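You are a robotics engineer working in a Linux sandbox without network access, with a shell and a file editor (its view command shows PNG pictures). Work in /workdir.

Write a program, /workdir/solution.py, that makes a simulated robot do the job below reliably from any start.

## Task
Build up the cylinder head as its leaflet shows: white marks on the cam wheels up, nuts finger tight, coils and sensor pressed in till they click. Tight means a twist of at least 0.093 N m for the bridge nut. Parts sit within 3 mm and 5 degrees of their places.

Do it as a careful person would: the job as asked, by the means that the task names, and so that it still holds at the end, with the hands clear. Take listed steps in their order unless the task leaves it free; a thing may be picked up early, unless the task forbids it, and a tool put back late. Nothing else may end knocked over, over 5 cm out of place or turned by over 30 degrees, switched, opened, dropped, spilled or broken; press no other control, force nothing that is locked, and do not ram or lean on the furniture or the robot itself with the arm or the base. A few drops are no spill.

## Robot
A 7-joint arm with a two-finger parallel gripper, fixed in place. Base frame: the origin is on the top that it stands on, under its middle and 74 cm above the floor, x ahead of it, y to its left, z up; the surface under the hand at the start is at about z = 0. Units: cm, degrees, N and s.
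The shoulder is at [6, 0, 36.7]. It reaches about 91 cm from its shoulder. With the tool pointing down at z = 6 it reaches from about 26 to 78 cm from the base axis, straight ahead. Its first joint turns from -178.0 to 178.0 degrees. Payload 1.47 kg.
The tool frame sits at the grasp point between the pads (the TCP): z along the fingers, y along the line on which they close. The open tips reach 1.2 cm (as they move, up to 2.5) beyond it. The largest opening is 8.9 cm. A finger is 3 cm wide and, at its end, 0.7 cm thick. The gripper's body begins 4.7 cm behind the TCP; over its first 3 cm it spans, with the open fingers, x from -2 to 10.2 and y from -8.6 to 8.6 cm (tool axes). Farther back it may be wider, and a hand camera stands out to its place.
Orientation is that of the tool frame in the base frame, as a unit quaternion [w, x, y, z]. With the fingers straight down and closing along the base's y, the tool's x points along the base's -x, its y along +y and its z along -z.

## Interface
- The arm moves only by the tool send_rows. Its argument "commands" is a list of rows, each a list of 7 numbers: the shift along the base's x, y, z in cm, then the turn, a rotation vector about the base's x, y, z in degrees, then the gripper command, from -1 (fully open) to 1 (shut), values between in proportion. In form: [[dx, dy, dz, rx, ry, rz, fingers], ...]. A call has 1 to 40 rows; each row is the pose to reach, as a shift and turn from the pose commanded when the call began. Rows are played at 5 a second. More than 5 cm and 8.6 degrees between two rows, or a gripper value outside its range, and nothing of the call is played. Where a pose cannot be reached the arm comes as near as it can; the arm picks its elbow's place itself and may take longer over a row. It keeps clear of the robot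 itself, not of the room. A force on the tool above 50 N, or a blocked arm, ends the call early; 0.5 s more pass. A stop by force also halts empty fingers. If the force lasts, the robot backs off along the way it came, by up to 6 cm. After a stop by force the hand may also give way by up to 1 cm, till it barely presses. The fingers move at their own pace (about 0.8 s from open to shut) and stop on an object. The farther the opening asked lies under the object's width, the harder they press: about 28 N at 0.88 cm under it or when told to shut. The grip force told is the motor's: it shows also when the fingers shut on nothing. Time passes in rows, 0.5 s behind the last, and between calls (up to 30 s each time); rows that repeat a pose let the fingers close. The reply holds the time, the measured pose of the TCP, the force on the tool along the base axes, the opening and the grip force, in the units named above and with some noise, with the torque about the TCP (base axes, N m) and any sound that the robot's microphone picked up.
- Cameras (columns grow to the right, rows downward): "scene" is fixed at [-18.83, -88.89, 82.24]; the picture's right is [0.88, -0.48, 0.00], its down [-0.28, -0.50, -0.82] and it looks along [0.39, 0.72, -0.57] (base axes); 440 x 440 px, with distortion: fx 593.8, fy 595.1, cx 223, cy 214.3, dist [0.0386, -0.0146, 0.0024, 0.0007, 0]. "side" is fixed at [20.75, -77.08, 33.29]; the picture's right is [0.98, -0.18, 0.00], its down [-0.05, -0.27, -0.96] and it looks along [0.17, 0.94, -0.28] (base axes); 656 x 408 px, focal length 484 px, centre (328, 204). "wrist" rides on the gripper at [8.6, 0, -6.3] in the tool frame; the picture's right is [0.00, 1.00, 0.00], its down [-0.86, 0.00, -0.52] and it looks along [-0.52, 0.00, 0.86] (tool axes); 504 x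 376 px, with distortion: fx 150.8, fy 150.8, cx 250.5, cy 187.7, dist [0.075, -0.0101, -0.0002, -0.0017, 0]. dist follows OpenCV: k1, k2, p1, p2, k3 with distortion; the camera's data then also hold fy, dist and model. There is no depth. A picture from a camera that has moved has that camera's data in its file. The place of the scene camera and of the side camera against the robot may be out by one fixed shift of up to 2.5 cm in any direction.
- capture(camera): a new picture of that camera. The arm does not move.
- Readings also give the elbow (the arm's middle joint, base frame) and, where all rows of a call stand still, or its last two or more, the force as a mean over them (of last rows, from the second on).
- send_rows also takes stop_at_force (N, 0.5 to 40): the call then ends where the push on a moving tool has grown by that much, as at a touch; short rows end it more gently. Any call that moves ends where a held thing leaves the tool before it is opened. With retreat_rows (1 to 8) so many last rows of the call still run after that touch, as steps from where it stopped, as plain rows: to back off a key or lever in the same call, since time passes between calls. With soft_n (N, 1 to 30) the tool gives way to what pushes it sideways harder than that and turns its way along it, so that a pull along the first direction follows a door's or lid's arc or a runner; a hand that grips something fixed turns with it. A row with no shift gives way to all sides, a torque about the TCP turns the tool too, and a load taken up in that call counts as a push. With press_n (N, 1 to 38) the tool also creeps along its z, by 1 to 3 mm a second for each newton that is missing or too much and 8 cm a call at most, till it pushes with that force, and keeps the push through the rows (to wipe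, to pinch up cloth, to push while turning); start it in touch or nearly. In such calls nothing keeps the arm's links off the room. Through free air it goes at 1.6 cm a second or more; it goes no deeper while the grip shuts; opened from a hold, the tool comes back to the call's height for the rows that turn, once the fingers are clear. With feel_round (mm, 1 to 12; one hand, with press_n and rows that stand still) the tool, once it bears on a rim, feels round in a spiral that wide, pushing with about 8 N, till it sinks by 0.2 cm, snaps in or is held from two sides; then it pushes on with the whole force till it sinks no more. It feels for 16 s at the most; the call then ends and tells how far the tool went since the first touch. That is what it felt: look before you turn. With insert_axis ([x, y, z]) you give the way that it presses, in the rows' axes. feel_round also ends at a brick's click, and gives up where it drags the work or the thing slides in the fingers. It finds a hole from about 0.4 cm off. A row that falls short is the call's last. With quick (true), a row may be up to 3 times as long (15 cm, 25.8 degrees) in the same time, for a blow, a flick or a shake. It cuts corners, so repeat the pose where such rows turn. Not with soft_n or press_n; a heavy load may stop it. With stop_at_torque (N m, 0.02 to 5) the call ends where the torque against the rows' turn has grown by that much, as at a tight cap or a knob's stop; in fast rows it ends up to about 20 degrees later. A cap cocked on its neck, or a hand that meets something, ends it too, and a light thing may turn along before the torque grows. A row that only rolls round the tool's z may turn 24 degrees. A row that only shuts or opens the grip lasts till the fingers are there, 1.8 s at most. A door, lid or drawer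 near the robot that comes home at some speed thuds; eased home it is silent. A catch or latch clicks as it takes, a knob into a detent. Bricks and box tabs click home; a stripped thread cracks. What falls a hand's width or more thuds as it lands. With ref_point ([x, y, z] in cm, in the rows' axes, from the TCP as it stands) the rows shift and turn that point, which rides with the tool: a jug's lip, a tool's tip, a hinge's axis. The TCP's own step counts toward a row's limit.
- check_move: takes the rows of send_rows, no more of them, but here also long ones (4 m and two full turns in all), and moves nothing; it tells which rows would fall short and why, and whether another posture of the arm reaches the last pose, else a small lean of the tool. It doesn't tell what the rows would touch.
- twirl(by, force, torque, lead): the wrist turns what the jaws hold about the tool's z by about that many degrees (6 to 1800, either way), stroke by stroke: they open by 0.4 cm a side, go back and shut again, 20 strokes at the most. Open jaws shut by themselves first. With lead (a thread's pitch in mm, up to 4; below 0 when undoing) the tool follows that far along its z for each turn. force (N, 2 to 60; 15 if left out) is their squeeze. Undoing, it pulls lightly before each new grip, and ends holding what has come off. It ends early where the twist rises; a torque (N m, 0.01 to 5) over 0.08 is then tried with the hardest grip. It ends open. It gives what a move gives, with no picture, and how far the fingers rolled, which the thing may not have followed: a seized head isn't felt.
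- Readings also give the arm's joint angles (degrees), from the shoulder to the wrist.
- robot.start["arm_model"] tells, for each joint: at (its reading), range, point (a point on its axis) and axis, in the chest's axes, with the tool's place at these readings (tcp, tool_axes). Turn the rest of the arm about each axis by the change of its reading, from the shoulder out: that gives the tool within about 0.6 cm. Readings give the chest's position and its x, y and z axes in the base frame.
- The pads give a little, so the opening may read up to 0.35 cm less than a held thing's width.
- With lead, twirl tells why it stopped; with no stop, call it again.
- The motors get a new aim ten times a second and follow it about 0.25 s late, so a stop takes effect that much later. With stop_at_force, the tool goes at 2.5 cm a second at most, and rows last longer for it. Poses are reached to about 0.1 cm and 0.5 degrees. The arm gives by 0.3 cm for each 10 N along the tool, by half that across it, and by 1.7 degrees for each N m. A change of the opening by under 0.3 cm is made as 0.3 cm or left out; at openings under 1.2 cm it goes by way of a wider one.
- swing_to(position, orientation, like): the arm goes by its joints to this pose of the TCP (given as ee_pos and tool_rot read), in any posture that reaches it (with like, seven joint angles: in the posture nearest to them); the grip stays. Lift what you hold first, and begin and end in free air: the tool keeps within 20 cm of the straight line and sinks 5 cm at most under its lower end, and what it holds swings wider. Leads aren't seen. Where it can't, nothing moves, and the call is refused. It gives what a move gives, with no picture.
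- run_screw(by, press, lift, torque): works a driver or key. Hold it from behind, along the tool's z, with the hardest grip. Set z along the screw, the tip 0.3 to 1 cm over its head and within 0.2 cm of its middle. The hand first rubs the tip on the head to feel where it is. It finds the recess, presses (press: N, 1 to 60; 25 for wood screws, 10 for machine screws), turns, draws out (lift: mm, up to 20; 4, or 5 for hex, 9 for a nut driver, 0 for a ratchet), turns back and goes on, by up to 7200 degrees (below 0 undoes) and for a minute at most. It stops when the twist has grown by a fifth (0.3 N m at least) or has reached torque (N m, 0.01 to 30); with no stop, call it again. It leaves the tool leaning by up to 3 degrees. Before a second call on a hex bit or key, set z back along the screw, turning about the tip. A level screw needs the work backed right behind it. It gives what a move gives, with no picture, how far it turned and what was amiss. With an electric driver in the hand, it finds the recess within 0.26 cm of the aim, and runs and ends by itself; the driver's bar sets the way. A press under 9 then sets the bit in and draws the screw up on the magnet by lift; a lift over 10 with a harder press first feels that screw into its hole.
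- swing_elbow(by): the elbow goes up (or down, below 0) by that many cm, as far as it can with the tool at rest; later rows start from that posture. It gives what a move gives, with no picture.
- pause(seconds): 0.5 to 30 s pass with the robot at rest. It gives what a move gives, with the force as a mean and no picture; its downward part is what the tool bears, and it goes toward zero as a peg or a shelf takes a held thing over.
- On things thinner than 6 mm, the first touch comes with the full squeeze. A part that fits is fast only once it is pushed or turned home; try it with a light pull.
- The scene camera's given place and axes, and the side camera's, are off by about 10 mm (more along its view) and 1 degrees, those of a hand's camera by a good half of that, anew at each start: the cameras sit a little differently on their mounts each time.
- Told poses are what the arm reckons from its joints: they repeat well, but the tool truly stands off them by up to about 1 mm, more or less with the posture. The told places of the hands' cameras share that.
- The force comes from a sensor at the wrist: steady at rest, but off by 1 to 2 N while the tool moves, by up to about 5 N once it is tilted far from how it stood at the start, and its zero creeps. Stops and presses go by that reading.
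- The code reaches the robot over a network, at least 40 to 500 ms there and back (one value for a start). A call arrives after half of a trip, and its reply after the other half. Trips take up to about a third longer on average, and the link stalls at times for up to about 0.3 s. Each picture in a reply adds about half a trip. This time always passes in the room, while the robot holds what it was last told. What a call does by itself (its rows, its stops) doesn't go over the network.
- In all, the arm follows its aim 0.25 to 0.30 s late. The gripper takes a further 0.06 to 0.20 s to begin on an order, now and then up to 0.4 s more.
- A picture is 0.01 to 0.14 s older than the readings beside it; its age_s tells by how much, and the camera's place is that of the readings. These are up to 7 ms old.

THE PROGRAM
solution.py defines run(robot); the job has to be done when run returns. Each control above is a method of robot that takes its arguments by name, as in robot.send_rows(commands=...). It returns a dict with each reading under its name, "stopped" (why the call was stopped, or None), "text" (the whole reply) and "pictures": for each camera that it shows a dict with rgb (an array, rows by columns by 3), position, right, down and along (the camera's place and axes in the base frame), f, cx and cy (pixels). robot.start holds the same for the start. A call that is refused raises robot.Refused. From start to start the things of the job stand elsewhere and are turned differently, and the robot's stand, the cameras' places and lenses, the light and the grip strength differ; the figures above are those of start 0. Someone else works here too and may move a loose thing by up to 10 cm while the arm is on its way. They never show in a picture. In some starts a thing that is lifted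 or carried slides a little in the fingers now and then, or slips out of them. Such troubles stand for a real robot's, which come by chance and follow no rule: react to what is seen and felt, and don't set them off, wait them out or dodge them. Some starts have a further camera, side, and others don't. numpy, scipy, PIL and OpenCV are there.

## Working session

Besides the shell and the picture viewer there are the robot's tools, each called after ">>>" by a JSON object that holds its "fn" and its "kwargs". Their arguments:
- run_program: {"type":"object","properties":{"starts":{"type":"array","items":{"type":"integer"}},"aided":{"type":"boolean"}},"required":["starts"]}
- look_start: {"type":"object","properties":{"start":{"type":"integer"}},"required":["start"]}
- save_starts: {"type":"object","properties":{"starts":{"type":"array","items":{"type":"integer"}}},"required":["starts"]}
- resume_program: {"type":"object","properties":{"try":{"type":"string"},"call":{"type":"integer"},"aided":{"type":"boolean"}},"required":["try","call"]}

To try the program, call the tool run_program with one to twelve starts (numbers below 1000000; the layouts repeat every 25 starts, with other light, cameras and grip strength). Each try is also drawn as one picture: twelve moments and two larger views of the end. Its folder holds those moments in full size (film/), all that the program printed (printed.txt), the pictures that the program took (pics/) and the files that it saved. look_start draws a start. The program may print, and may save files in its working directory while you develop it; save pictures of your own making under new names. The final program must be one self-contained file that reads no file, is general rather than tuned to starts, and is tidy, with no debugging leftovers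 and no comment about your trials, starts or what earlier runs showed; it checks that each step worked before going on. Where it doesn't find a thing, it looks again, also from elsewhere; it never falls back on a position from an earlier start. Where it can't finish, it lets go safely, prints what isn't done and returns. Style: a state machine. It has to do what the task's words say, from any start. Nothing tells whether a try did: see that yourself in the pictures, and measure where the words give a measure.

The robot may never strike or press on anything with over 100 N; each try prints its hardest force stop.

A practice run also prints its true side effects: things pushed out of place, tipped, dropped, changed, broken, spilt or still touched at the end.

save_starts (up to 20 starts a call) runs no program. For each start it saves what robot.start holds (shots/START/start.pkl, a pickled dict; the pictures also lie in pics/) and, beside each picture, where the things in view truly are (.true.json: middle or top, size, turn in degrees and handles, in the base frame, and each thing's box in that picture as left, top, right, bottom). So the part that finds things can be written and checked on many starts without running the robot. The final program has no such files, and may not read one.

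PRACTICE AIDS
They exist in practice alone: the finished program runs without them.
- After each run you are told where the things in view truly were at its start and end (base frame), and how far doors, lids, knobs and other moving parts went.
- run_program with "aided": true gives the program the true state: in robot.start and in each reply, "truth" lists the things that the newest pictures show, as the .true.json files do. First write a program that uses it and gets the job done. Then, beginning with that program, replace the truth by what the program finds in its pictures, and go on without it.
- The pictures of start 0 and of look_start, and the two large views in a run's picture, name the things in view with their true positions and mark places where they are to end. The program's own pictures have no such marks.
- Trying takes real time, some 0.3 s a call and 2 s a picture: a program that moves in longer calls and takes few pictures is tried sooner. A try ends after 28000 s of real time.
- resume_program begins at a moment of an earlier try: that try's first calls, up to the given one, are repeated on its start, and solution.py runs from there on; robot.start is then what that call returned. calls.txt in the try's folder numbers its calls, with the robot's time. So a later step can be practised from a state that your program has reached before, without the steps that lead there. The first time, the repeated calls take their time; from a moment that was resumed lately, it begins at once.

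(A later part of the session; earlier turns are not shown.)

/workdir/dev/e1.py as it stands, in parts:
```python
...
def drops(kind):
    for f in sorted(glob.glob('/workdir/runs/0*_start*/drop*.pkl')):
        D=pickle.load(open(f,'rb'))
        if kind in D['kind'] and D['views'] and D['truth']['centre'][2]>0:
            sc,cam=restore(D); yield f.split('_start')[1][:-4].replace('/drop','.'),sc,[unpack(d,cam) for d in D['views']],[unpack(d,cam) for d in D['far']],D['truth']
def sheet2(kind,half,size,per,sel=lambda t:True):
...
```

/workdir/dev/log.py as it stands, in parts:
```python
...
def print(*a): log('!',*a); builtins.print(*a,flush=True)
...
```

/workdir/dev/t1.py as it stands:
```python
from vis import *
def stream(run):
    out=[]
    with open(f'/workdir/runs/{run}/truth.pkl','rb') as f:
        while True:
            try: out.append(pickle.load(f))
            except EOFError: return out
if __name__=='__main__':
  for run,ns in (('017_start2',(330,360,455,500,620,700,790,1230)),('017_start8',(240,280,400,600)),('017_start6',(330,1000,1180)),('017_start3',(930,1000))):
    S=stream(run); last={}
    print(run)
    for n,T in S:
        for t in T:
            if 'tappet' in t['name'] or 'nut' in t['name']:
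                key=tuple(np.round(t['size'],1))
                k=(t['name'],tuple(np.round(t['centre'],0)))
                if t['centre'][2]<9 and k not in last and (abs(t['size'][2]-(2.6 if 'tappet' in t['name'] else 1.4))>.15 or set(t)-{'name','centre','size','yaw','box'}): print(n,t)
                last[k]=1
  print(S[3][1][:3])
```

```bash
cd /workdir && cat src/80_job.py; cat dev/log.py
```

```text
# ---------------------------------------------------------------------------------------------------------
# The job
# ---------------------------------------------------------------------------------------------------------

NUT_TORQUE, NUT_PITCH = 0.125, 1.25
TRIES_PER_SEAT = 12


class State(Enum):
    SURVEY = auto()      # find the head and everything else, and measure the camera's mounting
    CHOOSE = auto()      # decide on the next step
    SEARCH = auto()      # look for things that are not where they were
    DRAG = auto()        # draw a part out to where it can be gripped
    PICK = auto()        # grip a part and lift it
    CARRY = auto()       # take it over its seat or over a free spot
    SET_DOWN = auto()    # put it on the bench to grip it anew
    INSERT = auto()      # lower it into its seat
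    TIGHTEN = auto()     # run a nut down and tighten it
    PRESS = auto()       # press a part home with the finger tips
    CHECK = auto()       # see that the part sits as it should
    RECOVER = auto()     # get clear after a setback
    FINISH = auto()      # clear the hand and report
    DONE = auto()


class Job:
    def __init__(self, robot):
        self.arm, self.scene = Arm(robot), None
        self.seat = self.plan = self.way = self.grip = self.lost_at = None
        self.staged, self.search_views = [], []
        self.setbacks = self.misfits = self.presses = 0
        self.unchecked = self.tight = False

    def run(self, state=State.SURVEY):
        while state is not State.DONE:
            log_state(self, state)
            try:
                state = getattr(self, state.name.lower())()
            except Setback as setback:
                print(f"{state.name.lower()}: {setback}")
                self.setbacks += 1
                state = State.RECOVER if self.setbacks <= TRIES_PER_SEAT else State.FINISH

    # ----- looking round -----

    def visit(self, stops, obstacles):
        return [self.arm.look() for joints in tour(self.arm.joints, stops) if self.arm.swing(joints, obstacles)]

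    def look_over(self, area, known, most):
        """New views of an area of the bench, chosen to add most to the known ones."""
        blockers, points = STAND + self.scene.solids(*self.scene.loose), area.spots(3.5) + 1.5 * Z
        points = points[(clearance(points[:, None], 0.0, blockers) > 0) & (length(points - SHOULDER * X) < 88)]
        azimuth, radius = product(np.arange(-135.0, 136, 15), [30.0, 42, 54, 64])
        places = apply(turn(Z, azimuth) @ shift(radius, 0, 22), 0 * X) + SHOULDER * X
        places = places[length(places[:, None, :2] - points[:, :2]).min(1) < 16]
        obstacles = self.scene.swing_obstacles() + [box((-150, 150), (-150, 150), (-5, 15))]
        choices = viewpoints(places, np.arange(0, 360, 60), obstacles)
        return self.visit(covering_postures(choices, points, blockers, known, most), obstacles)

    def look_at_head(self):
        obstacles, stops = self.scene.obstacles() + [box((-150, 150), (-150, 150), (-5, 14.5))], []
        for yaw, side, height in zip(np.arange(0.0, 360, 45), [6, 6, -6, -6] * 2, [18.5, 24] * 4):
            places = apply(shift(*self.scene.head.pose[:3, 3]) @ turn(Z, yaw), lattice([-5, -9, -1], [side, 0, -side], height))
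            stops += list(viewpoints(places, [yaw], obstacles)[:1])
        return self.visit(stops, obstacles)

    def look_closely(self, thing, focus, directions):
        """Close views of a point of a loose thing, from those of the directions that can be had."""
        arm, views = self.arm, []
        arm.set_fingers(FULL_GAP)
        for direction in directions:
            for tool, lane in itertools.islice(close_viewpoints(self.scene, thing, focus, direction), 3):
                if self.arrive(lane, tool):
                    arm.descend(*lane.stops[-2::-1], tool)
                    views.append(arm.look())
                    arm.retreat()
                    break
        return views

    def survey(self):
        arm, unknown = self.arm, [box((-150, 150), (-150, 150), (-5, 28))]
        arm.go(moved(arm.pose, max(35 - arm.pose[2, 3], 0) * Z))
        azimuths = np.arange(-105.0, 106, 30) + 10 * self.setbacks
        tools = moved(turn(Z, azimuths) @ shift(43, 0, 34) @ turn(Z, -90.0 + 60 * self.setbacks) @ POINTING_DOWN, SHOULDER * X)
        joints, costs = best_postures(tools, unknown)
        views = self.visit(sorted(joints[np.isfinite(costs)], key=lambda q: q[0] + q[2]), unknown)
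        arm.camera.balance(views)
        evidence = Evidence(views, list(STAND))
        area = bench_area(evidence)
        leaflets = find(LEAFLET, evidence, area)
        evidence.cover([solid for leaflet in leaflets for solid in leaflet.solids])
        heads = find(HEAD, evidence, area)
        if not heads or not leaflets:
            raise Setback("the head or its leaflet was not found")
        scene = self.scene = Scene(heads[0], leaflets[0], area)
        views += self.look_at_head()
        blockers = STAND + scene.leaflet.solids
        scene.head = (find(HEAD, Evidence(views, list(blockers)), Area([scene.head.middle], 12)) or heads)[0]
        share = calibrate(scene.head, views, blockers)
        log("head", share, scene.head.pose[:2, 3], heading(scene.head.pose[:3, 0]), arm.camera.correction[:3, 3], turn_between(np.eye(4), arm.camera.correction))
        if share < 0.45:
            self.scene = None
            raise Setback("the head could not be measured")
        fit_resting(scene.leaflet, views, STAND + scene.head.solids)
        scene.area = bench_area(Evidence(views, STAND + scene.solids()))
        views += self.look_over(scene.area, views, 10)
        scene.find_missing(views, scene.area)
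        log_scene(self, views)
        self.search_views = views
        return State.CHOOSE

    def search(self):
        """Looks round the spot where something went missing or, failing that, over the whole bench."""
        scene, spots = self.scene, self.scene.area.spots(2.0)
        near = spots[length(spots - self.lost_at * [1, 1, 0]) < 17] if self.lost_at is not None else spots[:0]
        area = Area(near, 1.0) if len(near) > 8 else scene.area
        self.arm.set_fingers(FULL_GAP)
        if area is scene.area:
            self.setbacks += 3
            views = self.look_over(area, self.search_views, 14)
            self.search_views = self.search_views + views
        else:
            views = self.look_over(area, [], 5)
        self.lost_at = None
        for thing in scene.gone(views):
            log("  gone", thing.kind.name, thing.middle)
            scene.lose(thing)
        scene.find_missing(views, area)
        log_scene(self, views)
        if area is scene.area:
            scene.mistaken = []
        return State.CHOOSE if self.setbacks <= TRIES_PER_SEAT else State.FINISH

    def give_up_on(self, thing, reason):
        """Has a loose thing looked for anew."""
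        self.scene.lose(thing)
        self.lost_at = thing.middle
        raise Setback(f"the {thing.kind.name} {reason}")

    def confirm(self, thing, views):
        """Measures a part that is about to be touched."""
        solids = STAND + self.scene.solids(thing)
        log_before = thing.middle
        edges = fit_resting(thing, views, solids, 1.2) or 0.0
        colours = Evidence(views, solids).agreement(thing.kind.marks, thing.pose[None])[0]
        log("  confirm", edges, colours, thing.middle, thing.middle - log_before, log_truth(self, thing))
        if edges < 0.3 or colours < 0.4:
            self.scene.mistaken.append(thing)
            self.give_up_on(thing, "is not where it was")

    def locate_seat(self, views):
        """The head's pose as the views show it round the seat, or None if they do not bear it out."""
        scene, head = self.scene, self.scene.assembly()
        held = placed(self.seat.kind.solids, views[-1].tool @ inverse(self.grip.tool)) if self.grip else []
        blockers = STAND + scene.solids(scene.head, *scene.fitted.values()) + held
        edges = fit_edges(head, views, [0.25, 0.25, 0.2, 0, 0, 0.3], shift(*(head.pose @ self.seat.pose)[:3, 3]), blockers)
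        log("  head", edges, (head.pose @ self.seat.pose - scene.head.pose @ self.seat.pose)[:3, 3], log_truth(self, scene.head))
        return head.pose if (edges or 0.0) > 0.3 else None

    # ----- deciding -----

    def choose(self):
        self.seat = next((seat for seat in SEATS if seat not in self.scene.fitted), None)
        if self.seat is None:
            return State.FINISH
        if self.lost_at is not None or not self.scene.parts(self.seat.kind):
            return State.SEARCH
        self.plan = plan_for(self.scene, self.seat, self.staged)
        if self.plan is None:
            self.setbacks += 2
            self.give_up_on(self.scene.parts(self.seat.kind)[0], "cannot be taken to its seat")
        log_plan(self)
        return State.PICK if isinstance(self.plan, Transfer) else State.DRAG

    # ----- taking parts -----

    def arrive(self, lane, tool, load=NO_LOAD):
        """Swings to the top of a lane; tells whether the arm can go down it to the tool pose."""
        return self.arm.swing(lane.joints, self.scene.swing_obstacles(), load) and self.arm.reaches([*lane.stops[::-1], tool])

    def approach(self, thing, lane, tool):
        """Goes down the lane to just short of a part. Returns the tool pose that suits where the part is seen
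        to be, and the views of it."""
        held_as, views = inverse(thing.pose) @ tool, [self.arm.look()]
        self.confirm(thing, views)
        for other in self.scene.gone(views) if not self.setbacks else ():
            if length(other.middle - thing.middle) < 16 + other.kind.size:
                self.lost_at = other.middle
                raise Setback(f"the {other.kind.name} seems to have been moved")
        tool, planned = thing.pose @ held_as, tool
        if length(tool[:3, 3] - planned[:3, 3]) > 1.0 or length(turn_between(tool, planned)) > 10:
            raise Setback(f"the {thing.kind.name} lies differently")
        self.arm.descend(*lane.stops[-2::-1], moved(tool, 3.0 * unit(lane.stops[0][:3, 3] - planned[:3, 3])))
        views.append(self.arm.look())
        self.confirm(thing, views)
        return thing.pose @ held_as, views

    def drag(self):
        arm, touch = self.arm, self.plan
        arm.set_fingers(0.0)
        if not self.arrive(touch.lane, touch.tool):
            raise Setback(f"the {touch.thing.kind.name} is out of reach")
        tool, _ = self.approach(touch.thing, touch.lane, touch.tool)
        arm.descend(tool)
        if not arm.feel(moved(tool, -1.0 * Z), force=3, step=0.1):
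            self.give_up_on(touch.thing, "was not felt")
        log("  touch", arm.pose[:3, 3] - tool[:3, 3], arm.force)
        arm.line(moved(arm.pose, touch.offset), step=0.3, press_n=6, insert_axis=[0, 0, -1])
        log("  dragged", arm.pose[:3, 3] - tool[:3, 3], arm.force, arm.stopped)
        arm.trail = touch.way_out.stops[::-1]
        self.give_up_on(touch.thing, "was drawn out, to be gripped")

    def pick(self):
        arm, plan, thing = self.arm, self.plan, self.plan.thing
        while True:
            way = plan.start.way(plan.grip)
            if way is None:
                plan.grip.cost += 1.0
                raise Setback(f"the {thing.kind.name} is out of reach")
            arm.set_fingers(way.opening)
            if self.arrive(way.empty, way.tool):
                break
            plan.start.reject(plan.grip)
        tool, views = self.approach(thing, way.empty, way.tool)
        tool = moved(tool, max(0.1 - hand_room(tool, way.opening, [BENCH]), 0) * Z)
        arm.align(moved(tool, 2.0 * unit(way.empty.stops[0][:3, 3] - way.tool[:3, 3])))
        if arm.feel(tool, force=4, step=0.25):
            if length(arm.pose[:3, 3] - tool[:3, 3]) > 0.35:
                plan.grip.cost += 0.5
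                self.give_up_on(thing, "has something in the fingers' way")
            arm.go(moved(arm.pose, 0.12 * Z))
        arm.set_fingers(0.0)
        log("  shut", arm.gap, plan.grip.width, arm.pose[:3, 3] - tool[:3, 3], arm.force)
        if abs(arm.gap + 0.05 - plan.grip.width) > 0.4:
            arm.set_fingers(way.opening)
            plan.grip.cost += 0.5
            self.give_up_on(thing, "was not gripped as planned")
        views.append(arm.look())
        self.scene.loose.remove(thing)
        held = Thing(thing.kind, thing.pose @ inverse(plan.start.pose) @ way.part)
        self.grip = replace(plan.grip, tool=inverse(pose_as_gripped(held, views, STAND + self.scene.solids())) @ views[-1].tool)
        log_hand(self, views[-1], "ref")
        self.misfits, arm.clicked, carried_by = 0, False, arm.pose[:3, 3] - way.tool[:3, 3]
        arm.trail = [moved(stop, carried_by * [1, 1, 0]) for stop in way.loaded.stops[::-1]]
        arm.retreat()
        return State.CARRY

    def look_at_grip(self):
        """Brings the held part's pose in the fingers up to date, and returns the view that shows it."""
        view, kind = self.arm.look(), self.plan.thing.kind
        if self.arm.gap < self.grip.width - 0.8:
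            raise Setback(f"the {kind.name} slipped out")
        log_hand(self, view, "now")
        self.grip = replace(self.grip, tool=inverse(pose_in_fingers(Thing(kind, view.tool @ inverse(self.grip.tool)), view)) @ view.tool)
        return view

    def carry(self):
        arm, plan, thing = self.arm, self.plan, self.plan.thing
        self.look_at_grip()
        error = inverse(plan.grip.tool) @ self.grip.tool
        if length(error[:3, 3]) > 0.45 or length(turn_between(np.eye(4), error)) > 5:
            plan.grip = replace(self.grip, fits=can_fit(thing.kind, self.grip.tool))
        for _ in range(6):
            if not plan.end.way(plan.grip) or not plan.staging and (not plan.grip.fits or self.misfits > 2):
                thing.pose = arm.pose @ inverse(self.grip.tool)
                detour = staged_transfer(self.scene, thing, None, [plan.grip], None)
                if detour is None:
                    break
                plan.end, plan.staging = detour.end, True
            self.way = plan.end.way(plan.grip)
            if self.arrive(self.way.loaded, self.way.tool, load_of(thing.kind, self.grip)):
                return State.SET_DOWN if plan.staging else State.INSERT
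            plan.end.reject(plan.grip)
        raise Setback(f"no place was found for the {thing.kind.name}")

    # ----- putting parts down and in -----

    def let_go(self):
        """Opens the fingers and leaves by the empty hand's lane."""
        arm, self.grip = self.arm, None
        off = (arm.pose[:3, 3] - self.way.tool[:3, 3]) * [1, 1, 0]
        arm.trail = [moved(stop, off) for stop in self.way.empty.stops[::-1]]
        arm.set_fingers(self.way.opening)

    def leave_in_seat(self):
        self.let_go()
        self.plan.thing.pose = self.scene.head.pose @ self.seat.pose
        self.scene.fitted[self.seat], self.unchecked, self.presses = self.plan.thing, True, 0
        self.arm.retreat()

    def set_down(self):
        arm, way, thing = self.arm, self.way, self.plan.thing
        arm.descend(*[moved(stop, 1.0 * Z) for stop in way.loaded.stops[-2::-1]])
        self.look_at_grip()
        goal = way.part @ self.grip.tool
        goal = moved(goal, max(-0.3 - hand_room(goal, way.opening, [BENCH]), 0) * Z)
        arm.align(moved(goal, 1.0 * Z))
        if arm.feel(moved(goal, -0.6 * Z), force=3, step=0.12) and arm.pose[2, 3] > goal[2, 3] + 0.7:
            self.plan.end.ways[self.plan.grip], self.lost_at = None, way.part[:3, 3]
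            raise Setback("the spot for setting the part down is taken")
        log("  down", arm.pose[:3, 3] - goal[:3, 3], arm.stopped)
        self.let_go()
        thing.pose, thing.rest = way.part, thing.kind.rests[0]
        self.scene.loose.append(thing)
        self.staged.append(thing)
        self.setbacks += 1
        arm.retreat()
        return State.CHOOSE

    def insert(self):
        arm, way, seat, scene = self.arm, self.way, self.seat, self.scene
        self.misfits += 1
        views = [self.look_at_grip()]
        self.locate_seat(views)
        arm.descend(*way.loaded.stops[-2::-1])
        views.append(self.look_at_grip())
        head = self.locate_seat(views)
        goal = (scene.head.pose if head is None else head) @ inverse(scene.head.pose) @ way.part @ self.grip.tool
        arm.align(moved(goal, (seat.entry - seat.release + 0.5) * Z))

        def height():
            return arm.pose[2, 3] - goal[2, 3]

        touched = arm.feel(moved(goal, (0.0 if seat.kind is TAPPET else -0.6) * Z), force=4, step=0.15)
        log("  lowered", touched, height(), arm.force, arm.gap)
        for options in ({}, {"feel_round": 5}):
            if height() > 0.4 and arm.gap > self.grip.width - 0.8 and seat.kind is not NUT:
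                arm.stand(6, press_n=8, insert_axis=[0, 0, -1], **options)
                log("  pressed", options, height(), arm.pose[:2, 3] - goal[:2, 3], arm.force, arm.stopped)
        if height() > 0.45 or arm.gap < self.grip.width - 0.8 or not touched and seat.kind is not TAPPET:
            arm.trail.append(moved(arm.pose, 2.0 * Z))
            raise Setback(f"the {seat.kind.name} did not go in")
        if seat.kind is NUT:
            return State.TIGHTEN
        self.leave_in_seat()
        return State.PRESS if seat.clicks and not arm.clicked else State.CHECK

    def tighten(self):
        arm, start = self.arm, self.arm.pose
        self.tight = False
        try:
            for _ in range(7):
                arm.call("twirl", by=720, lead=NUT_PITCH, torque=NUT_TORQUE)
                log("  twirl", arm.pose[:3, 3] - start[:3, 3], arm.joints[6], arm.gap, arm.stopped, log_tail(self))
                if arm.stopped:
                    self.tight = "twist" in arm.stopped
                    break
        finally:
            self.leave_in_seat()
        return State.CHECK

    def press(self):
        arm, seat, thing = self.arm, self.seat, self.scene.fitted[self.seat]
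        self.presses += 1
        top = apply(thing.pose, (np.max(thing.kind.balls[:, 2] + thing.kind.balls[:, 3]) + seat.release) * Z)
        arm.set_fingers(0.0)
        for touch in itertools.islice(touches(self.scene, thing, top[None], [0 * X]), 5):
            if self.arrive(touch.lane, touch.tool):
                break
        else:
            raise Setback(f"the {thing.kind.name} is out of reach")
        arm.descend(*touch.lane.stops[-2::-1], moved(touch.tool, 1.5 * Z))
        if arm.feel(moved(touch.tool, -1.5 * Z), force=3, step=0.1):
            log("  top", arm.pose[2, 3] - touch.tool[2, 3], arm.force)
            for force in (18, 32, None) if seat.clicks else (10,):
                if not arm.clicked:
                    arm.line(moved(arm.pose, -2.2 * Z), step=0.1, **({"stop_at_force": force} if force else {}))
                    log("  push", force, arm.pose[:3, 3] - touch.tool[:3, 3], arm.force, arm.clicked)
        arm.retreat()
        return State.CHECK

    def check(self):
        scene, seat, thing = self.scene, self.seat, self.scene.fitted[self.seat]
        views = [self.arm.look()]
        head = self.locate_seat(views)
        seen = Thing(thing.kind, (scene.head.pose if head is None else head) @ seat.pose)
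        frame, roll = seen.pose, 10 * (thing.kind in (INLET_CAM, EXHAUST_CAM))
        edges = fit_edges(seen, views, [0.05 + roll / 50, 0.05, 0.7, roll, 0, 0], frame, STAND + scene.solids(thing))
        log("  check", edges, (inverse(frame) @ seen.pose)[:3, 3], turn_between(np.eye(4), inverse(frame) @ seen.pose), log_truth(self, thing))
        self.setbacks, self.staged, self.unchecked = 0, [], False
        return State.CHOOSE

    def recover(self):
        arm = self.arm
        if self.grip:
            arm.rest(1.0)
            if arm.gap < self.grip.width - 0.8:
                self.grip, self.lost_at = None, arm.pose[:3, 3]
        arm.retreat()
        if self.scene is None:
            return State.SURVEY
        return State.CARRY if self.grip else State.CHECK if self.unchecked else State.CHOOSE

    def finish(self):
        arm = self.arm
        with suppress(Setback):
            arm.retreat()
            if self.grip:
                self.misfits = np.inf
                self.carry()
                self.set_down()
        with suppress(Setback):
            if self.grip:
                arm.trail.append(arm.pose)
                arm.feel(moved(arm.pose, -arm.pose[2, 3] * Z), step=0.3)
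                arm.set_fingers(self.grip.width + WIDE)
            arm.retreat()
            arm.go(moved(arm.pose, max(30 - arm.pose[2, 3], 0) * Z))
        left = [seat.kind.name for seat in SEATS if not self.scene or seat not in self.scene.fitted]
        print("Not fitted: " + ", ".join(left) if left else "The cylinder head is built up.")
        return State.DONE


def run(robot):
    Job(robot).run()


import pickle, time, os, copy
def fmt(a):
    if isinstance(a,np.ndarray): return '['+' '.join(f'{x:.2f}' if abs(x)<20 else f'{x:.1f}' for x in a.ravel())+']'
    return f'{a:.2f}' if isinstance(a,(float,np.floating)) else str(a)
import builtins, resource
def log(*a):
    with open('log.txt','a') as f: builtins.print(*map(fmt,a),file=f)
def print(*a): log('!',*a); builtins.print(*a,flush=True)
def log_tail(job): return ' '.join(l for l in job.arm.robot.last['text'].split('\n') if 'rolled' in l)[:150]
def log_truth(job,thing):
    T=[t for t in job.arm.robot.truth if thing.kind.name.split()[-1] in t['name'] and 'board' not in t['name'] and 'rack' not in t['name'] and 'tray' not in t['name'] and not (thing.kind is BRIDGE and 'nut' in t['name']) and not('camshaft' in t['name'] and thing.kind.name!=t['name'])]
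    if not T: return ''
    mid=thing.middle if thing.kind is not HEAD else apply(thing.pose,[1.7,0,6.25])
    t=min(T,key=lambda t:length(t['centre']-mid)); return 'T'+fmt(t['centre']-mid)
class Counting:
    def __init__(s,robot): s.r=robot; s.n=0; s.t=0; s.pics=0; s.Refused=robot.Refused; s.start=robot.start; s.last=robot.start; s.truth=[]; s.truths={}
    def __getattr__(s,name):
        def f(**kw):
            try: r=getattr(s.r,name)(**kw)
            except s.Refused as e: log('    refused',name,str(e)[:170]); raise
            s.n+=1; s.t=r.get('time_s',s.t)
            if 'ee_pos' in r: s.last=r
            if name=='capture' and r.get('truth'):
                s.truth=r['truth']; s.truth=s.truth['things'] if isinstance(s.truth,dict) and 'things' in s.truth else s.truth
                with open('truth.pkl','ab') as g: pickle.dump((s.n,s.truth),g)
            if 'heard' in r.get('text',''): log('   ',[l for l in r['text'].split('\n') if 'heard' in l],name,s.n)
            if re.search('left the|limit|block',r.get('stopped') or '') or r.get('stopped') and not kw.get('stop_at_force') and not kw.get('feel_round') and name!='twirl': log('    stopped',name,s.n,r['stopped'][:150],np.array(r.get('ee_pos')),r.get('finger_gap'))
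            if name=='check_move' and r.get('would fall short'): log('    check_move:',r['text'][:260].replace('\n',' '))
            return r
        return f
def pack(v): return dict(rgb=v.rgb,told=v.told,focal=v.focal,centre=v.centre,lens=v.lens,gap=v.gap)
_init=View.__init__
def _view(s,picture,camera,gap): _init(s,picture,camera,gap); s.gap=gap
View.__init__=_view
def things_of(sc): 
    f=lambda t:(t.kind.name,t.pose,t.score,t.kind.rests.index(t.rest) if t.rest else 0)
    return dict(head=f(sc.head),leaflet=f(sc.leaflet),loose=[f(t) for t in sc.loose],fitted={SEATS.index(s):f(t) for s,t in sc.fitted.items()},area=sc.area.hull.points[sc.area.hull.vertices])
def snapshot(job,**more):
    c=job.arm.camera; return dict(scene=things_of(job.scene),mount=c.mount,correction=c.correction,gains=c.gains,opening=job.arm.opening,**more)
def log_state(job,state):
    r=job.arm.robot; log(f'{state.name} #{r.n} t{r.t:.0f} cpu{time.process_time():.0f} m{resource.getrusage(0).ru_maxrss//1024}')
    if state is State.CHOOSE: pickle.dump(snapshot(job,lost=job.lost_at),open(f'state{r.n}.pkl','wb'))
def log_scene(job,views):
    sc=job.scene; log('  scene',len(views),' '.join(f"{k.name[:3]}:{min([t.score for t in sc.parts(k)]+[1]):.2f}"+(f'(-{sc.missing(k)})' if sc.missing(k) else '') for k in STOCK))
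    pickle.dump(snapshot(job,views=[pack(v) for v in views]),open(f'views{job.arm.robot.n}.pkl','wb'))
def log_plan(job):
    p=job.plan; lean=lambda T:round(angle_between(T[:3,2],-Z))
    if isinstance(p,Touch): log('  plan drag',p.thing.kind.name,p.thing.middle,p.offset,lean(p.tool)); return
    log('  plan',SEATS.index(job.seat),p.thing.kind.name,p.thing.middle,'STAGE' if p.staging else '',p.cost,'w',p.grip.width,'lean',lean(p.start.way(p.grip).tool),lean(p.end.way(p.grip).tool))
def log_hand(job,view,tag):
    kind=job.plan.thing.kind; frame=view.tool@shift(z=1.5); out=[]; prior=view.tool@inverse(job.grip.tool)
    for reach in ([0.05,0.05,0,0,0,0],[0.7,0.08,0.7,1,10,.5]):
        h=Thing(kind,prior); e=fit_edges(h,[view],reach,frame); d=inverse(frame)@h.pose@inverse(prior)@frame
        out+=[e]+([d[:3,3],turn_between(np.eye(4),d)[1]] if reach[2] else [])
    log('  hand',tag,job.arm.robot.n,*out,job.arm.gap,log_truth(job,Thing(kind,prior)))
    pickle.dump(snapshot(job,kind=kind.name,grip=job.grip.tool,width=job.grip.width,gap=job.arm.gap),open(f'hand{job.arm.robot.n}.pkl','wb'))
ALL={k.name:k for k in (HEAD,LEAFLET,*STOCK)}
def restore(D):
    f=lambda n,p,sc,r:Thing(ALL[n],p,ALL[n].rests[r],sc); S=D['scene']; area=Area(S['area']); area.inset=1.0
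    sc=Scene(f(*S['head']),f(*S['leaflet']),area); sc.loose=[f(*t) for t in S['loose']]; sc.fitted={SEATS[k]:f(*t) for k,t in S['fitted'].items()}
    return sc,Camera(D['mount'],D['correction'],D['gains'])
RESUME=None
def run(robot):
    robot=Counting(robot)
    if RESUME is None: return guarded(Job(robot),State.SURVEY)
    D=pickle.load(open(RESUME,'rb')); robot.n=int(RESUME.split('state')[-1][:-4])
    robot.start=dict(robot.r.pause(seconds=.5)); robot.start['pictures']=robot.r.capture(camera='wrist')['pictures']; robot.n+=2
    job=Job(robot); job.scene,job.arm.camera=restore(D); job.arm.opening=D['opening']; job.lost_at=D['lost']
    guarded(job,State.CHOOSE)
def guarded(job,state):
    try: job.run(state)
    except Exception:
        import traceback; log(traceback.format_exc()); raise
```

```bash
cd /workdir && ls dev && cat dev/vis.py dev/e1.py && sed -n 1,60p dev/x_cam.py
```

```text
ba.py
c1.py
c2.py
c3.py
c4.py
c5.py
corr0.npy
corr0b.npy
d1.py
d2.py
d2all.sh
d3.py
d4.py
d5.py
e1.py
e2.py
e3.py
f1.py
f2.py
f3.py
f4.py
f5.py
f6.py
geo.py
h1.py
h2.py
h3.py
h4.py
h5.py
head0.npy
inv0.pkl
inv1.pkl
inv10.pkl
inv11.pkl
inv12.pkl
inv13.pkl
inv14.pkl
inv15.pkl
inv16.pkl
inv17.pkl
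inv18.pkl
inv19.pkl
inv2.pkl
inv20.pkl
inv21.pkl
inv22.pkl
inv23.pkl
inv24.pkl
inv26.pkl
inv27.pkl
inv3.pkl
inv32.pkl
inv37.pkl
inv4.pkl
inv5.pkl
inv6.pkl
inv7.pkl
inv8.pkl
inv9.pkl
log.py
m1.py
m2.py
m3.py
m4.py
mos.py
p1.py
p2.py
p3.py
p4.py
p5.py
s1.py
t1.py
t2.py
t3.py
vis.py
w1.py
w2.py
w3.py
x0.npy
x_cam.py
x_drop.py
x_swing.py
xlib.py
ylib.py
import sys,pickle,time,json,glob
sys.path.insert(0,'/workdir'); sys.path.insert(0,'/workdir/dev')
from core import *
import core
from geo import sheet, pk
np.set_printoptions(linewidth=200,suppress=True,precision=2)
def draw(view,things,scale=2,crop=None,colour=(255,0,0),blockers=(),size=None):
    pts=[]
    for t in things:
        sh=t.kind; eye=apply(inverse(t.pose),view.eye)
        P=np.concatenate([s.edges(eye,0.55*sh.grain)[0] for s in sh.outlines]); P=P[~hidden(eye,P,[s.grown(-.02) for s in sh.solids])]
        P=apply(t.pose,P); P=P[view.sees(P,blockers)]; pts.append(view.pixels(view.local(P)))
    uv=np.concatenate(pts) if pts else np.zeros((0,2)); im=view.rgb; o=np.zeros(2)
    if crop is not None and len(uv):
        mid=(uv.min(0)+uv.max(0))/2; h=int(max(np.ptp(uv,axis=0).max()/2+crop,16)); o=np.round(mid-h).astype(int)
        im=cv2.copyMakeBorder(im,400,400,400,400,0)[o[1]+400:o[1]+400+2*h,o[0]+400:o[0]+400+2*h]
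        if size: scale=size/(2*h)
    elif crop is not None: return np.zeros((size or 50,size or 50,3),np.uint8)
    im=np.ascontiguousarray(cv2.resize(im,None,fx=scale,fy=scale,interpolation=cv2.INTER_CUBIC))
    for p in (uv-o+.5)*scale-.5: cv2.circle(im,(int(round(p[0]*4)),int(round(p[1]*4))),4,colour,-1,cv2.LINE_AA,2)
    return im
def truth(s):
    T={}
    for f in sorted(glob.glob(f'/workdir/shots/{s%25}/pics/*.true.json')):
        for t in json.load(open(f))['things']: T[(t['name'],tuple(t['centre']))]=t
    return list(T.values())

def survey(s):
    f=glob.glob(f'/workdir/runs/0*_start{s}/survey.pkl')[0]; cam=Camera(CAMERA_MOUNT)
    st=pickle.load(open(f'/workdir/shots/{s}/start.pkl','rb'))
    w,x,y,z=st['tool_rot']; T=shift(*st['ee_pos']); T[:3,:3]=Rotation.from_quat([x,y,z,w]).as_matrix()
    cam.mount=inverse(T)@camera_pose(st['pictures']['wrist'])
    V=[View(p,cam,8.9) for p in pickle.load(open(f,'rb'))]; cam.balance(V); return V
PAL=np.array([(90,50,20),(255,220,0),(130,130,130),(-50,-50,0),(-80,-80,60),(125,125,125),(255,0,0),(0,200,255),(0,255,0),(255,120,255)])/255
def false(v): return np.clip(np.einsum('chw,ck->hwk',np.array([v.colours[c] for c in Colour],float),PAL),0,255).astype(np.uint8)
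KINDS={k.name:k for k in (HEAD,LEAFLET,RACK,TRAY,BOARD,INLET_CAM,EXHAUST_CAM,TAPPET,BRIDGE,NUT,COIL,SENSOR)}
def load(s):
    V=survey2(s) if glob.glob(f'/workdir/runs/0*_start{s}/survey2.pkl') else survey(s); T,c,a=pickle.load(open(f'/workdir/dev/inv{s}.pkl','rb')); V[0].camera.correction=c
    return V,[Thing(KINDS[n],p,KINDS[n].rests[r],sc) for n,p,sc,r in T],Area(a)
def mosaic(V,things,area=None,res=.18,z=1.5,marks=(),lim=None):
    lo,hi=(area.hull.min_bound-3,area.hull.max_bound+3) if lim is None else map(np.array,lim)
    xs=np.arange(hi[0],lo[0],-res); ys=np.arange(hi[1],lo[1],-res); P=lattice(xs,ys,z)
    best=np.zeros(len(P)); im=np.zeros((len(P),3)); big=STAND[:1]+STAND[3:]+[t.solids[0] for t in things if t.kind is LEAFLET]
    for v in V:
        d=P-v.eye; w=(-d[:,2]/length(d))**2/length(d); uv=v.pixels(v.local(P)); ok=v.inside(uv); c,r=(uv*ok[:,None]).astype(int).T
        w=w*ok*(length(d)<v.depths(v.hand+big)[r//2,c//2]); m=w>best; best[m]=w[m]
        g=110/np.median(v.rgb[...,1][v.colours[Colour.BENCH]>200]) if (v.colours[Colour.BENCH]>200).any() else 1
        im[m]=sample(v.rgb,uv[m])*g
    im=np.ascontiguousarray(np.clip(im,0,255).reshape(len(xs),len(ys),3).astype(np.uint8))
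    px=lambda p:np.stack([(hi[1]-p[...,1])/res,(hi[0]-p[...,0])/res],-1).astype(np.int32)
    if area is not None: cv2.polylines(im,[px(area.hull.points[area.hull.vertices])],True,(0,255,0),1)
    for t in things:
        B=t.kind.balls; pts=(apply(t.pose,B[:,:3])[:,None]+ring(1,0,12)*(B[:,3,None,None]+.3)).reshape(-1,3)
        cv2.polylines(im,[cv2.convexHull(px(pts))],True,(0,255,255),1); cv2.putText(im,f'{t.kind.name[0]}{t.score*100:.0f}',tuple(px(t.middle)+[8,0]),0,.36,(255,255,0),1)
    for m in marks: cv2.drawMarker(im,tuple(px(np.array(m))),(255,0,0),1,7,1)
    return im
def views_from(D):
    cam=Camera(D['mount']); V=[]
    for d in D['views']:
        p=dict(rgb=d['rgb'],position=d['told'][:3,3],right=d['told'][:3,0],down=d['told'][:3,1],along=d['told'][:3,2],f=d['focal'][0],fy=d['focal'][1],cx=d['centre'][0],cy=d['centre'][1],dist=d['lens'])
        V.append(View(p,cam,d.get('gap',8.9)))
    cam.balance(V[:8]); return V
def survey2(s): return views_from(pickle.load(open(sorted(glob.glob(f'/workdir/runs/0*_start{s}/survey2.pkl'))[-1],'rb')))
def head_truth(s):
    h=[t for t in truth(s) if t['name']=='cylinder head'][0]; return shift(*h['centre'][:2],0)@turn(Z,h['yaw'])@shift(-1.7)
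def restore(D):
    f=lambda n,p,sc,r:Thing(KINDS[n],p,KINDS[n].rests[r],sc); S=D['scene']; area=Area(S['area']); area.inset=1.0
    sc=Scene(f(*S['head']),f(*S['leaflet']),area); sc.loose=[f(*t) for t in S['loose']]; sc.fitted={SEATS[k]:f(*t) for k,t in S['fitted'].items()}
    return sc,Camera(D['mount'],D['correction'],D['gains'])
def unpack(d,cam):
    p=dict(rgb=d['rgb'],position=d['told'][:3,3],right=d['told'][:3,0],down=d['told'][:3,1],along=d['told'][:3,2],f=d['focal'][0],fy=d['focal'][1],cx=d['centre'][0],cy=d['centre'][1],dist=d['lens'])
    return View(p,cam,d.get('gap',8.9))
def captures(run): return [int(l.split()[0]) for l in open(f'/workdir/runs/{run}/calls.txt') if l.split()[-1]=='capture']
def pic(run,n,cam,gap=8.9):
    from PIL import Image
    fs=sorted(glob.glob(f'/workdir/runs/{run}/pics/*_wrist.json'),key=lambda f:int(f.split('/')[-1].split('_')[0]))[1:]
    f=fs[captures(run).index(n)][:-5]
    p=json.load(open(f+'.json')); p['rgb']=np.array(Image.open(f+'.png').convert('RGB')); return View(p,cam,gap)
def kth(run,k,cam,gap=8.9):
    from PIL import Image
    fs=sorted(glob.glob(f'/workdir/runs/{run}/pics/*_wrist.json'),key=lambda f:int(f.split('/')[-1].split('_')[0]))[1:]
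    f=fs[k][:-5]; p=json.load(open(f+'.json')); p['rgb']=np.array(Image.open(f+'.png').convert('RGB')); return View(p,cam,gap)
from t2 import *
def drops(kind):
    for f in sorted(glob.glob('/workdir/runs/0*_start*/drop*.pkl')):
        D=pickle.load(open(f,'rb'))
        if kind in D['kind'] and D['views'] and D['truth']['centre'][2]>0:
            sc,cam=restore(D); yield f.split('_start')[1][:-4].replace('/drop','.'),sc,[unpack(d,cam) for d in D['views']],[unpack(d,cam) for d in D['far']],D['truth']
def sheet2(kind,half,size,per,sel=lambda t:True):
    rows=[]
    for name,sc,V,F,t in sorted(drops(kind),key=lambda x:x[4]['tilt']):
        if not sel(t): continue
        ims=[crop(v,t['centre'],half,size) for v in V]; ims=[i for i in ims if i is not None]
        if not ims: continue
        r=np.ascontiguousarray(np.concatenate(ims+[np.zeros((size,size,3),np.uint8)]*(5-len(ims)),1)); cv2.putText(r,f"{name} t{t['tilt']}",(2,size-4),0,.4,(0,255,0)); rows.append(r)
    rows+=[rows[0]*0]*(-len(rows)%per)
    Image.fromarray(np.concatenate([np.concatenate(rows[i:i+per],1) for i in range(0,len(rows),per)])).save('/workdir/v/a.png')
if __name__=='__main__': sheet2('tappet',2.4,100,3)

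def wheel_kind():
    faces=(-12.05,-11.05)
    body=rod(2.95,faces); mark=box((-12.17,-10.93),(-.34,.34),(1.9,3.33)); bolt=rod(.85,(-12.7,-12))
    holes=[rod(.42,(x,x),0,-1.93).at(turn(X,a)) for x in faces for a in np.arange(0.,360,72)]
    return Kind('wheel',[body,mark,bolt],[mark]+holes,[],.4)
WHEEL=wheel_kind()
def run(robot):
    robot=Counting(robot)
    D=pickle.load(open('/workdir/runs/017_start0/state659.pkl','rb')); robot.n=659
    robot.start=dict(robot.r.pause(seconds=.5)); robot.start['pictures']=robot.r.capture(camera='wrist')['pictures']; robot.n+=2
    job=Job(robot); job.scene,job.arm.camera=restore(D); job.arm.opening=D['opening']; arm=job.arm; sc=job.scene; H=sc.head.pose
    def measure(tag):
        v=arm.look(); out=[]; R=[]
        for seat in SEATS[8:10]:
            th=Thing(WHEEL,H@seat.pose); f=th.pose@shift(-11.55); p0=th.pose
            e=fit_edges(th,[v],[.25,.12,.08,8,0,0],f,[]); d=inverse(f)@th.pose@inverse(p0)@f
            T=[t for t in robot.truth if t['name']==seat.kind.name]; R.append(turn_between(np.eye(4),d)[0])
            out+=['|',e,R[-1],d[:3,3],T[0].get('tilt') if T else None]
        log(tag,robot.n,robot.t,*out); return R
    def tool(y,tipz,x=-15.85): return H@shift(x,y,tipz+2.1)@turn(Z,180.)@POINTING_DOWN
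    arm.set_fingers(7.1)
    j,c=best_postures(tool(0,19)[None],sc.obstacles()); arm.swing(j[0],sc.swing_obstacles())
    arm.descend(tool(0,15.5)); R=measure('start')
    for k,to,soft,shut in ((0,0,1,0),(1,0,1,0),(0,4,0,0),(0,0,0,0),(1,-4,1,5.9),(1,0,1,5.9),(0,-5.5,0,5.9),(0,0,0,5.9),(1,2,1,0),(1,0,1,0)):
        y=(-4.2,4.2)[k]
        arm.go(tool(y,14.5,-14.3)); arm.align(tool(y,13.3,-14.3))
        t=arm.feel(tool(y,9.0,-14.3),force=4,step=.4); arm.align(tool(y,9.0,-14.3)); a=apply(inverse(H),arm.pose[:3,3]); measure(' open')
        arm.opening=shut; arm.stand(5,**({'soft_n':soft} if soft else {})); arm.rest(); log('   shut',t,arm.gap,a,apply(inverse(H),arm.pose[:3,3]),arm.force@H[:3,:3],arm.stopped)
        R=measure(' held'); f=H@SEATS[8+k].pose
        arm.go(f@turn(X,to-R[k])@inverse(f)@arm.pose); measure(f' turned{k} to {to}'); log('   ',arm.force@H[:3,:3])
        arm.set_fingers(7.1); measure(' free')
        arm.go(moved(arm.pose,5*Z),step=1); arm.go(tool(0,15.5)); R=measure('after')
    arm.retreat()
```

```bash
cd /workdir && for d in runs/017_start* runs/018_start1; do echo "== $d $(grep -c . $d/log.txt) last: $(grep -E '^[A-Z_]+ #' $d/log.txt | tail -1)"; grep -E '^!|left the' $d/log.txt | cut -c1-150 | uniq -c | head -12; done; cat dev/t2.py | head -30; cat dev/x_drop.py
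```

```text
== runs/017_start0 373 last: FINISH #991 t1998 cpu54 m212
      2 ! pick: the coil seems to have been moved
      7 ! carry: no free path was found for the arm
      6 ! carry: no place was found for the nut
      1 ! Not fitted: nut, coil, coil, sensor
== runs/017_start1 412 last: FINISH #1229 t2288 cpu62 m207
      1 ! pick: the coil seems to have been moved
      2 ! drag: the bridge was drawn out, to be gripped
     12 ! carry: no free path was found for the arm
      1 ! Not fitted: nut, coil, coil, sensor
== runs/017_start2 458 last: FINISH #1228 t2131 cpu62 m232
      1     stopped send_rows 338 stopped in row 6: the held thing left the tool; the commanded pose is now the measured one [69.6 -20.8 19.32] 0.00
      1 ! pick: the arm was stopped: stopped in row 6: the held thing left the tool; the commanded pose is now the measured one
      1     stopped send_rows 470 stopped in row 1: the held thing left the tool; the commanded pose is now the measured one [81.7 -21.5 8.18] 0.00
      1 ! pick: the arm was stopped: stopped in row 1: the held thing left the tool; the commanded pose is now the measured one
      4 ! carry: no free path was found for the arm
      1     stopped swing_to 600 the held thing left the tool; the commanded pose is now the measured one [38.5 17.72 30.7] 0.00
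      1 ! carry: the arm was stopped: the held thing left the tool; the commanded pose is now the measured one
      3 ! insert: the tappet did not go in
      9 ! insert: the exhaust camshaft did not go in
      1 ! Not fitted: exhaust camshaft, bridge, bridge, nut, nut, nut, nut, coil, coil, sensor
== runs/017_start3 357 last: FINISH #1153 t2422 cpu62 m332
      1 ! carry: no free path was found for the arm
      1     stopped swing_to 878 the held thing left the tool; the commanded pose is now the measured one [5.93 32.1 30.0] 0.00
      1 ! carry: the arm was stopped: the held thing left the tool; the commanded pose is now the measured one
      1     stopped swing_to 948 the held thing left the tool; the commanded pose is now the measured one [3.76 44.0 30.5] 0.00
      1 ! carry: the arm was stopped: the held thing left the tool; the commanded pose is now the measured one
      1 ! Not fitted: nut, coil, coil, sensor
== runs/017_start4 186 last: FINISH #654 t1028 cpu47 m196
      1 ! pick: the coil seems to have been moved
     13 ! carry: no free path was found for the arm
      1 ! Not fitted: tappet, tappet, inlet camshaft, exhaust camshaft, bridge, bridge, nut, nut, nut, nut, coil, coil, sensor
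== runs/017_start5 466 last: FINISH #1133 t2369 cpu76 m206
     13 ! carry: no free path was found for the arm
      1 ! Not fitted: sensor
== runs/017_start6 419 last: FINISH #1212 t2318 cpu67 m225
      1 ! pick: the coil seems to have been moved
      1 ! pick: the tappet was not gripped as planned
      1     stopped swing_to 310 the held thing left the tool; the commanded pose is now the measured one [40.3 -22.5 22.3] 0.00
      1 ! carry: the arm was stopped: the held thing left the tool; the commanded pose is now the measured one
      1 ! set_down: the hand was stopped on its way down: stopped in row 21: the force on the tool changed by as much as was asked; the commanded pose now lie
      1     stopped send_rows 985 stopped in row 6: the held thing left the tool; the commanded pose is now the measured one [43.7 -42.6 18.15] 0.00
      1 ! pick: the arm was stopped: stopped in row 6: the held thing left the tool; the commanded pose is now the measured one
      4 ! carry: no free path was found for the arm
      1     stopped swing_to 1162 the held thing left the tool; the commanded pose is now the measured one [44.5 22.5 35.5] 0.00
      1 ! carry: the arm was stopped: the held thing left the tool; the commanded pose is now the measured one
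      3 ! choose: the nut cannot be taken to its seat
      1 ! Not fitted: nut, coil, coil, sensor
== runs/017_start7 381 last: FINISH #1138 t2044 cpu57 m213
      1 ! pick: the tappet was not gripped as planned
     14 ! carry: no free path was found for the arm
      1 ! Not fitted: nut, coil, coil, sensor
== runs/017_start8 387 last: FINISH #917 t1315 cpu54 m210
      1     stopped send_rows 248 stopped in row 4: the held thing left the tool; the commanded pose is now the measured one [22.8 -45.3 7.61] 0.00
      1 ! pick: the arm was stopped: stopped in row 4: the held thing left the tool; the commanded pose is now the measured one
      7 ! insert: the tappet did not go in
      3 ! insert: the exhaust camshaft did not go in
     10 ! carry: no place was found for the exhaust camshaft
      1 ! Not fitted: exhaust camshaft, bridge, bridge, nut, nut, nut, nut, coil, coil, sensor
== runs/017_start9 476 last: FINISH #1383 t2706 cpu83 m212
      1 ! survey: the head could not be measured
      2 ! drag: the sensor was drawn out, to be gripped
     11 ! carry: no free path was found for the arm
      1 ! Not fitted: sensor
== runs/018_start1  last: 
from t1 import *
from PIL import Image
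def state_before(run,n):
    fs=sorted(glob.glob(f'/workdir/runs/{run}/state*.pkl'),key=lambda f:int(f.split('state')[-1][:-4]))
    return pickle.load(open([f for f in fs if int(f.split('state')[-1][:-4])<=n][-1],'rb'))
def crop(v,p,half=2.6,size=150):
    l=v.local(np.array([p],float)); uv=v.pixels(l)[0]; h=max(int(half*150/l[0,2]),8)
    if not v.inside(uv[None])[0]: return None
    o=np.round(uv-h).astype(int); im=cv2.copyMakeBorder(v.rgb,400,400,400,400,0)[o[1]+400:o[1]+400+2*h,o[0]+400:o[0]+400+2*h]
    im=np.ascontiguousarray(cv2.resize(im,(size,size),interpolation=cv2.INTER_CUBIC)); cv2.putText(im,f'{length(l[0]):.0f}',(2,12),0,.4,(255,255,0)); return im
if __name__=='__main__':
  rows=[]
  for run,name,lo,hi,cond in (('017_start2','tappet',300,338,lambda t:t['tilt']==0 and t['centre'][0]>68 and t['centre'][0]<70),('017_start2','tappet',340,385,lambda t:t['tilt']>170),('017_start2','tappet',470,560,lambda t:80<t['tilt']<100),('017_start8','tappet',250,300,lambda t:80<t['tilt']<100),('017_start3','nut',880,1000,lambda t:t['tilt']>30),('017_start6','nut',985,1300,lambda t:t['tilt']>30)):
    sc,cam=restore(state_before(run,hi)); c=[]
    for k,(n,T) in enumerate(stream(run)):
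        for t in T:
            if lo<=n<=hi and name in t['name'] and cond(t) and t['centre'][2]<9:
                v=kth(run,k,cam); im=crop(v,t['centre'],2.6 if name=='tappet' else 1.8)
                if im is not None: c.append((length(v.eye-t['centre']),im,t['tilt'],t['centre']))
    c.sort(key=lambda x:x[0]); print(run,name,[(x[2],x[3]) for x in c[:7]])
    rows.append(np.concatenate([x[1] for x in c[:7]]+[np.zeros((150,150,3),np.uint8)]*(7-len(c[:7])),1))
  Image.fromarray(np.concatenate(rows)).save('/workdir/v/a.png')

def run(robot):
    robot=Counting(robot); job=Job(robot); arm=job.arm
    rng=np.random.default_rng(int(os.getcwd().split('start')[-1]))
    try: job.survey()
    except Setback: job.setbacks=1; job.survey()
    sc=job.scene; k=0
    for kind in (TAPPET,NUT,BRIDGE,TAPPET,NUT,INLET_CAM if rng.random()<.5 else EXHAUST_CAM,BRIDGE,TAPPET,NUT):
        try:
            parts=sorted(sc.parts(kind),key=lambda t:abs(length(t.middle-SHOULDER*X)-42))
            if not parts: continue
            thing=parts[0]; plan=job.plan=staged_transfer(sc,thing,source_place(sc,thing),[g for g in grips_of(kind) if g.fits],None)
            if plan is None: continue
            job.setbacks=1; job.pick(); way=plan.end.way(plan.grip)
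            if not job.arrive(way.loaded,way.tool,load_of(kind,job.grip)): log('noarrive')
            big=kind.size>5
            T=moved(arm.pose,-rng.uniform(0,6 if not big else 4)*Z)@turn(Y,rng.uniform(-1,1)*(15 if big else 60))@turn(X,rng.uniform(-1,1)*(20 if big else 10))
            if not arm.reaches([T]): T=arm.pose
            top=arm.pose; arm.go(T); at=apply(arm.pose@inverse(job.grip.tool),kind.middle); tilt=angle_between(arm.pose[:3,2],-Z)
            arm.set_fingers(FULL_GAP); job.grip=None; arm.rest(3.0); arm.go(moved(top,6*Z)); v=arm.look()
            name={TAPPET:'bucket tappet',NUT:'bridge nut',BRIDGE:'bearing bridge'}.get(kind,kind.name)
            def new(): return [t for t in robot.truth if t['name']==name and all(length(o.middle-t['centre'])>1.2 for o in sc.parts(kind)+sc.lost)]
            far=[v]; T=new()
            area=Area([at],14)
            if not T or kind.size<3:
                for j in range(2):
                    far+=job.look_over(area,far,2); T=new() or T
                    if T: break
            if not T: log('drop',kind.name,at,'not seen'); continue
            t=T[0]; log('drop',kind.name,at,tilt,'->',t['centre'],t['tilt'],t['yaw'],length((t['centre']-at)[:2]))
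            c=np.array(t['centre']); yaw=t['yaw']+90*(kind is BRIDGE)
            pose=turn(Z,float(yaw)); pose=moved(pose,c-apply(pose,kind.middle)); thing=Thing(kind,pose,kind.rests[0])
            focus=c if kind not in (INLET_CAM,EXHAUST_CAM) else apply(pose,[-11.5,0,0])
            az=yaw+np.array([0,90,180,270.])+(rng.uniform(0,90) if kind.size<3 else 0)
            views=job.look_closely(thing,focus,[Z,*apply(turn(Z,az),unit(np.array([1,0,1.])))])
            pickle.dump(snapshot(job,views=[pack(v) for v in views],far=[pack(v) for v in far],truth=(new() or [t])[0],kind=kind.name),open(f'drop{k}.pkl','wb')); k+=1
            log('   views',[round(length(v.eye-focus)) for v in views],robot.t)
            sc.lost.append(thing)
        except Setback as e:
            log('setback',e)
            with suppress(Setback):
                arm.set_fingers(FULL_GAP); job.grip=None; arm.retreat()grep: runs/018_start1/log.txt: No such file or directory
grep: runs/018_start1/log.txt: No such file or directory
grep: runs/018_start1/log.txt: No such file or directory
```

```bash
cd /workdir/dev && export OMP_NUM_THREADS=1 && python3 -c "
from e1 import *
sheet2('tappet',2.4,100,3)
for k in ('tappet','nut','bridge','camshaft'):
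    print(k,[(n,t['tilt'],round(t['centre'][2],1),len(V)) for n,sc,V,F,t in drops(k)])
"
```

```text
tappet [('40.0', 180, 1.3, 5), ('40.2', 0, 2.3, 5), ('40.5', 0, 1.3, 5), ('41.3', 90, 1.4, 5), ('41.7', 0, 1.3, 4), ('42.0', 0, 1.3, 5), ('43.0', 180, 1.3, 5), ('43.3', 0, 1.3, 5), ('43.5', 0, 1.3, 5), ('44.0', 90, 1.4, 5), ('44.3', 0, 1.3, 5), ('44.6', 0, 1.3, 4), ('45.0', 90, 1.4, 5), ('45.4', 180, 1.3, 5), ('46.0', 90, 1.4, 5), ('46.4', 180, 1.3, 5), ('47.0', 90, 1.4, 5), ('47.2', 180, 1.3, 4), ('48.3', 90, 1.4, 5), ('48.6', 0, 1.3, 5), ('49.0', 90, 1.4, 5), ('49.3', 90, 1.4, 5), ('49.5', 90, 1.4, 5)]
nut [('40.1', 0, 0.7, 5), ('40.3', 0, 0.7, 4), ('41.1', 0, 0.7, 5), ('41.4', 98, 0.7, 5), ('42.1', 101, 0.8, 3), ('42.3', 0, 0.7, 4), ('43.1', 95, 0.8, 5), ('43.4', 101, 0.8, 5), ('43.6', 95, 0.8, 5), ('44.1', 0, 0.7, 5), ('44.4', 98, 0.7, 4), ('45.2', 0, 0.7, 5), ('45.5', 101, 0.8, 5), ('46.1', 93, 0.8, 5), ('46.5', 93, 0.8, 5), ('47.3', 99, 0.8, 5), ('47.5', 0, 0.7, 5), ('48.1', 0, 0.7, 5), ('48.4', 180, 0.7, 5), ('48.7', 0, 0.7, 5), ('49.1', 98, 0.7, 4)]
bridge [('41.2', 180, 1.1, 5), ('41.6', 90, 1.0, 5), ('42.2', 180, 1.1, 5), ('43.2', 90, 1.0, 5), ('44.2', 0, 1.1, 5), ('44.5', 0, 1.1, 5), ('45.1', 0, 1.1, 5), ('45.3', 0, 1.1, 5), ('46.2', 0, 1.1, 5), ('46.3', 90, 1.0, 5), ('47.1', 90, 1.0, 5), ('47.4', 0, 1.1, 5), ('48.2', 90, 1.0, 5), ('48.5', 0, 1.1, 5), ('49.2', 90, 1.0, 5), ('49.4', 0, 1.1, 5)]
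camshaft [('40.4', 1, 4.0, 5), ('41.5', 70, 2.3, 5)]
```

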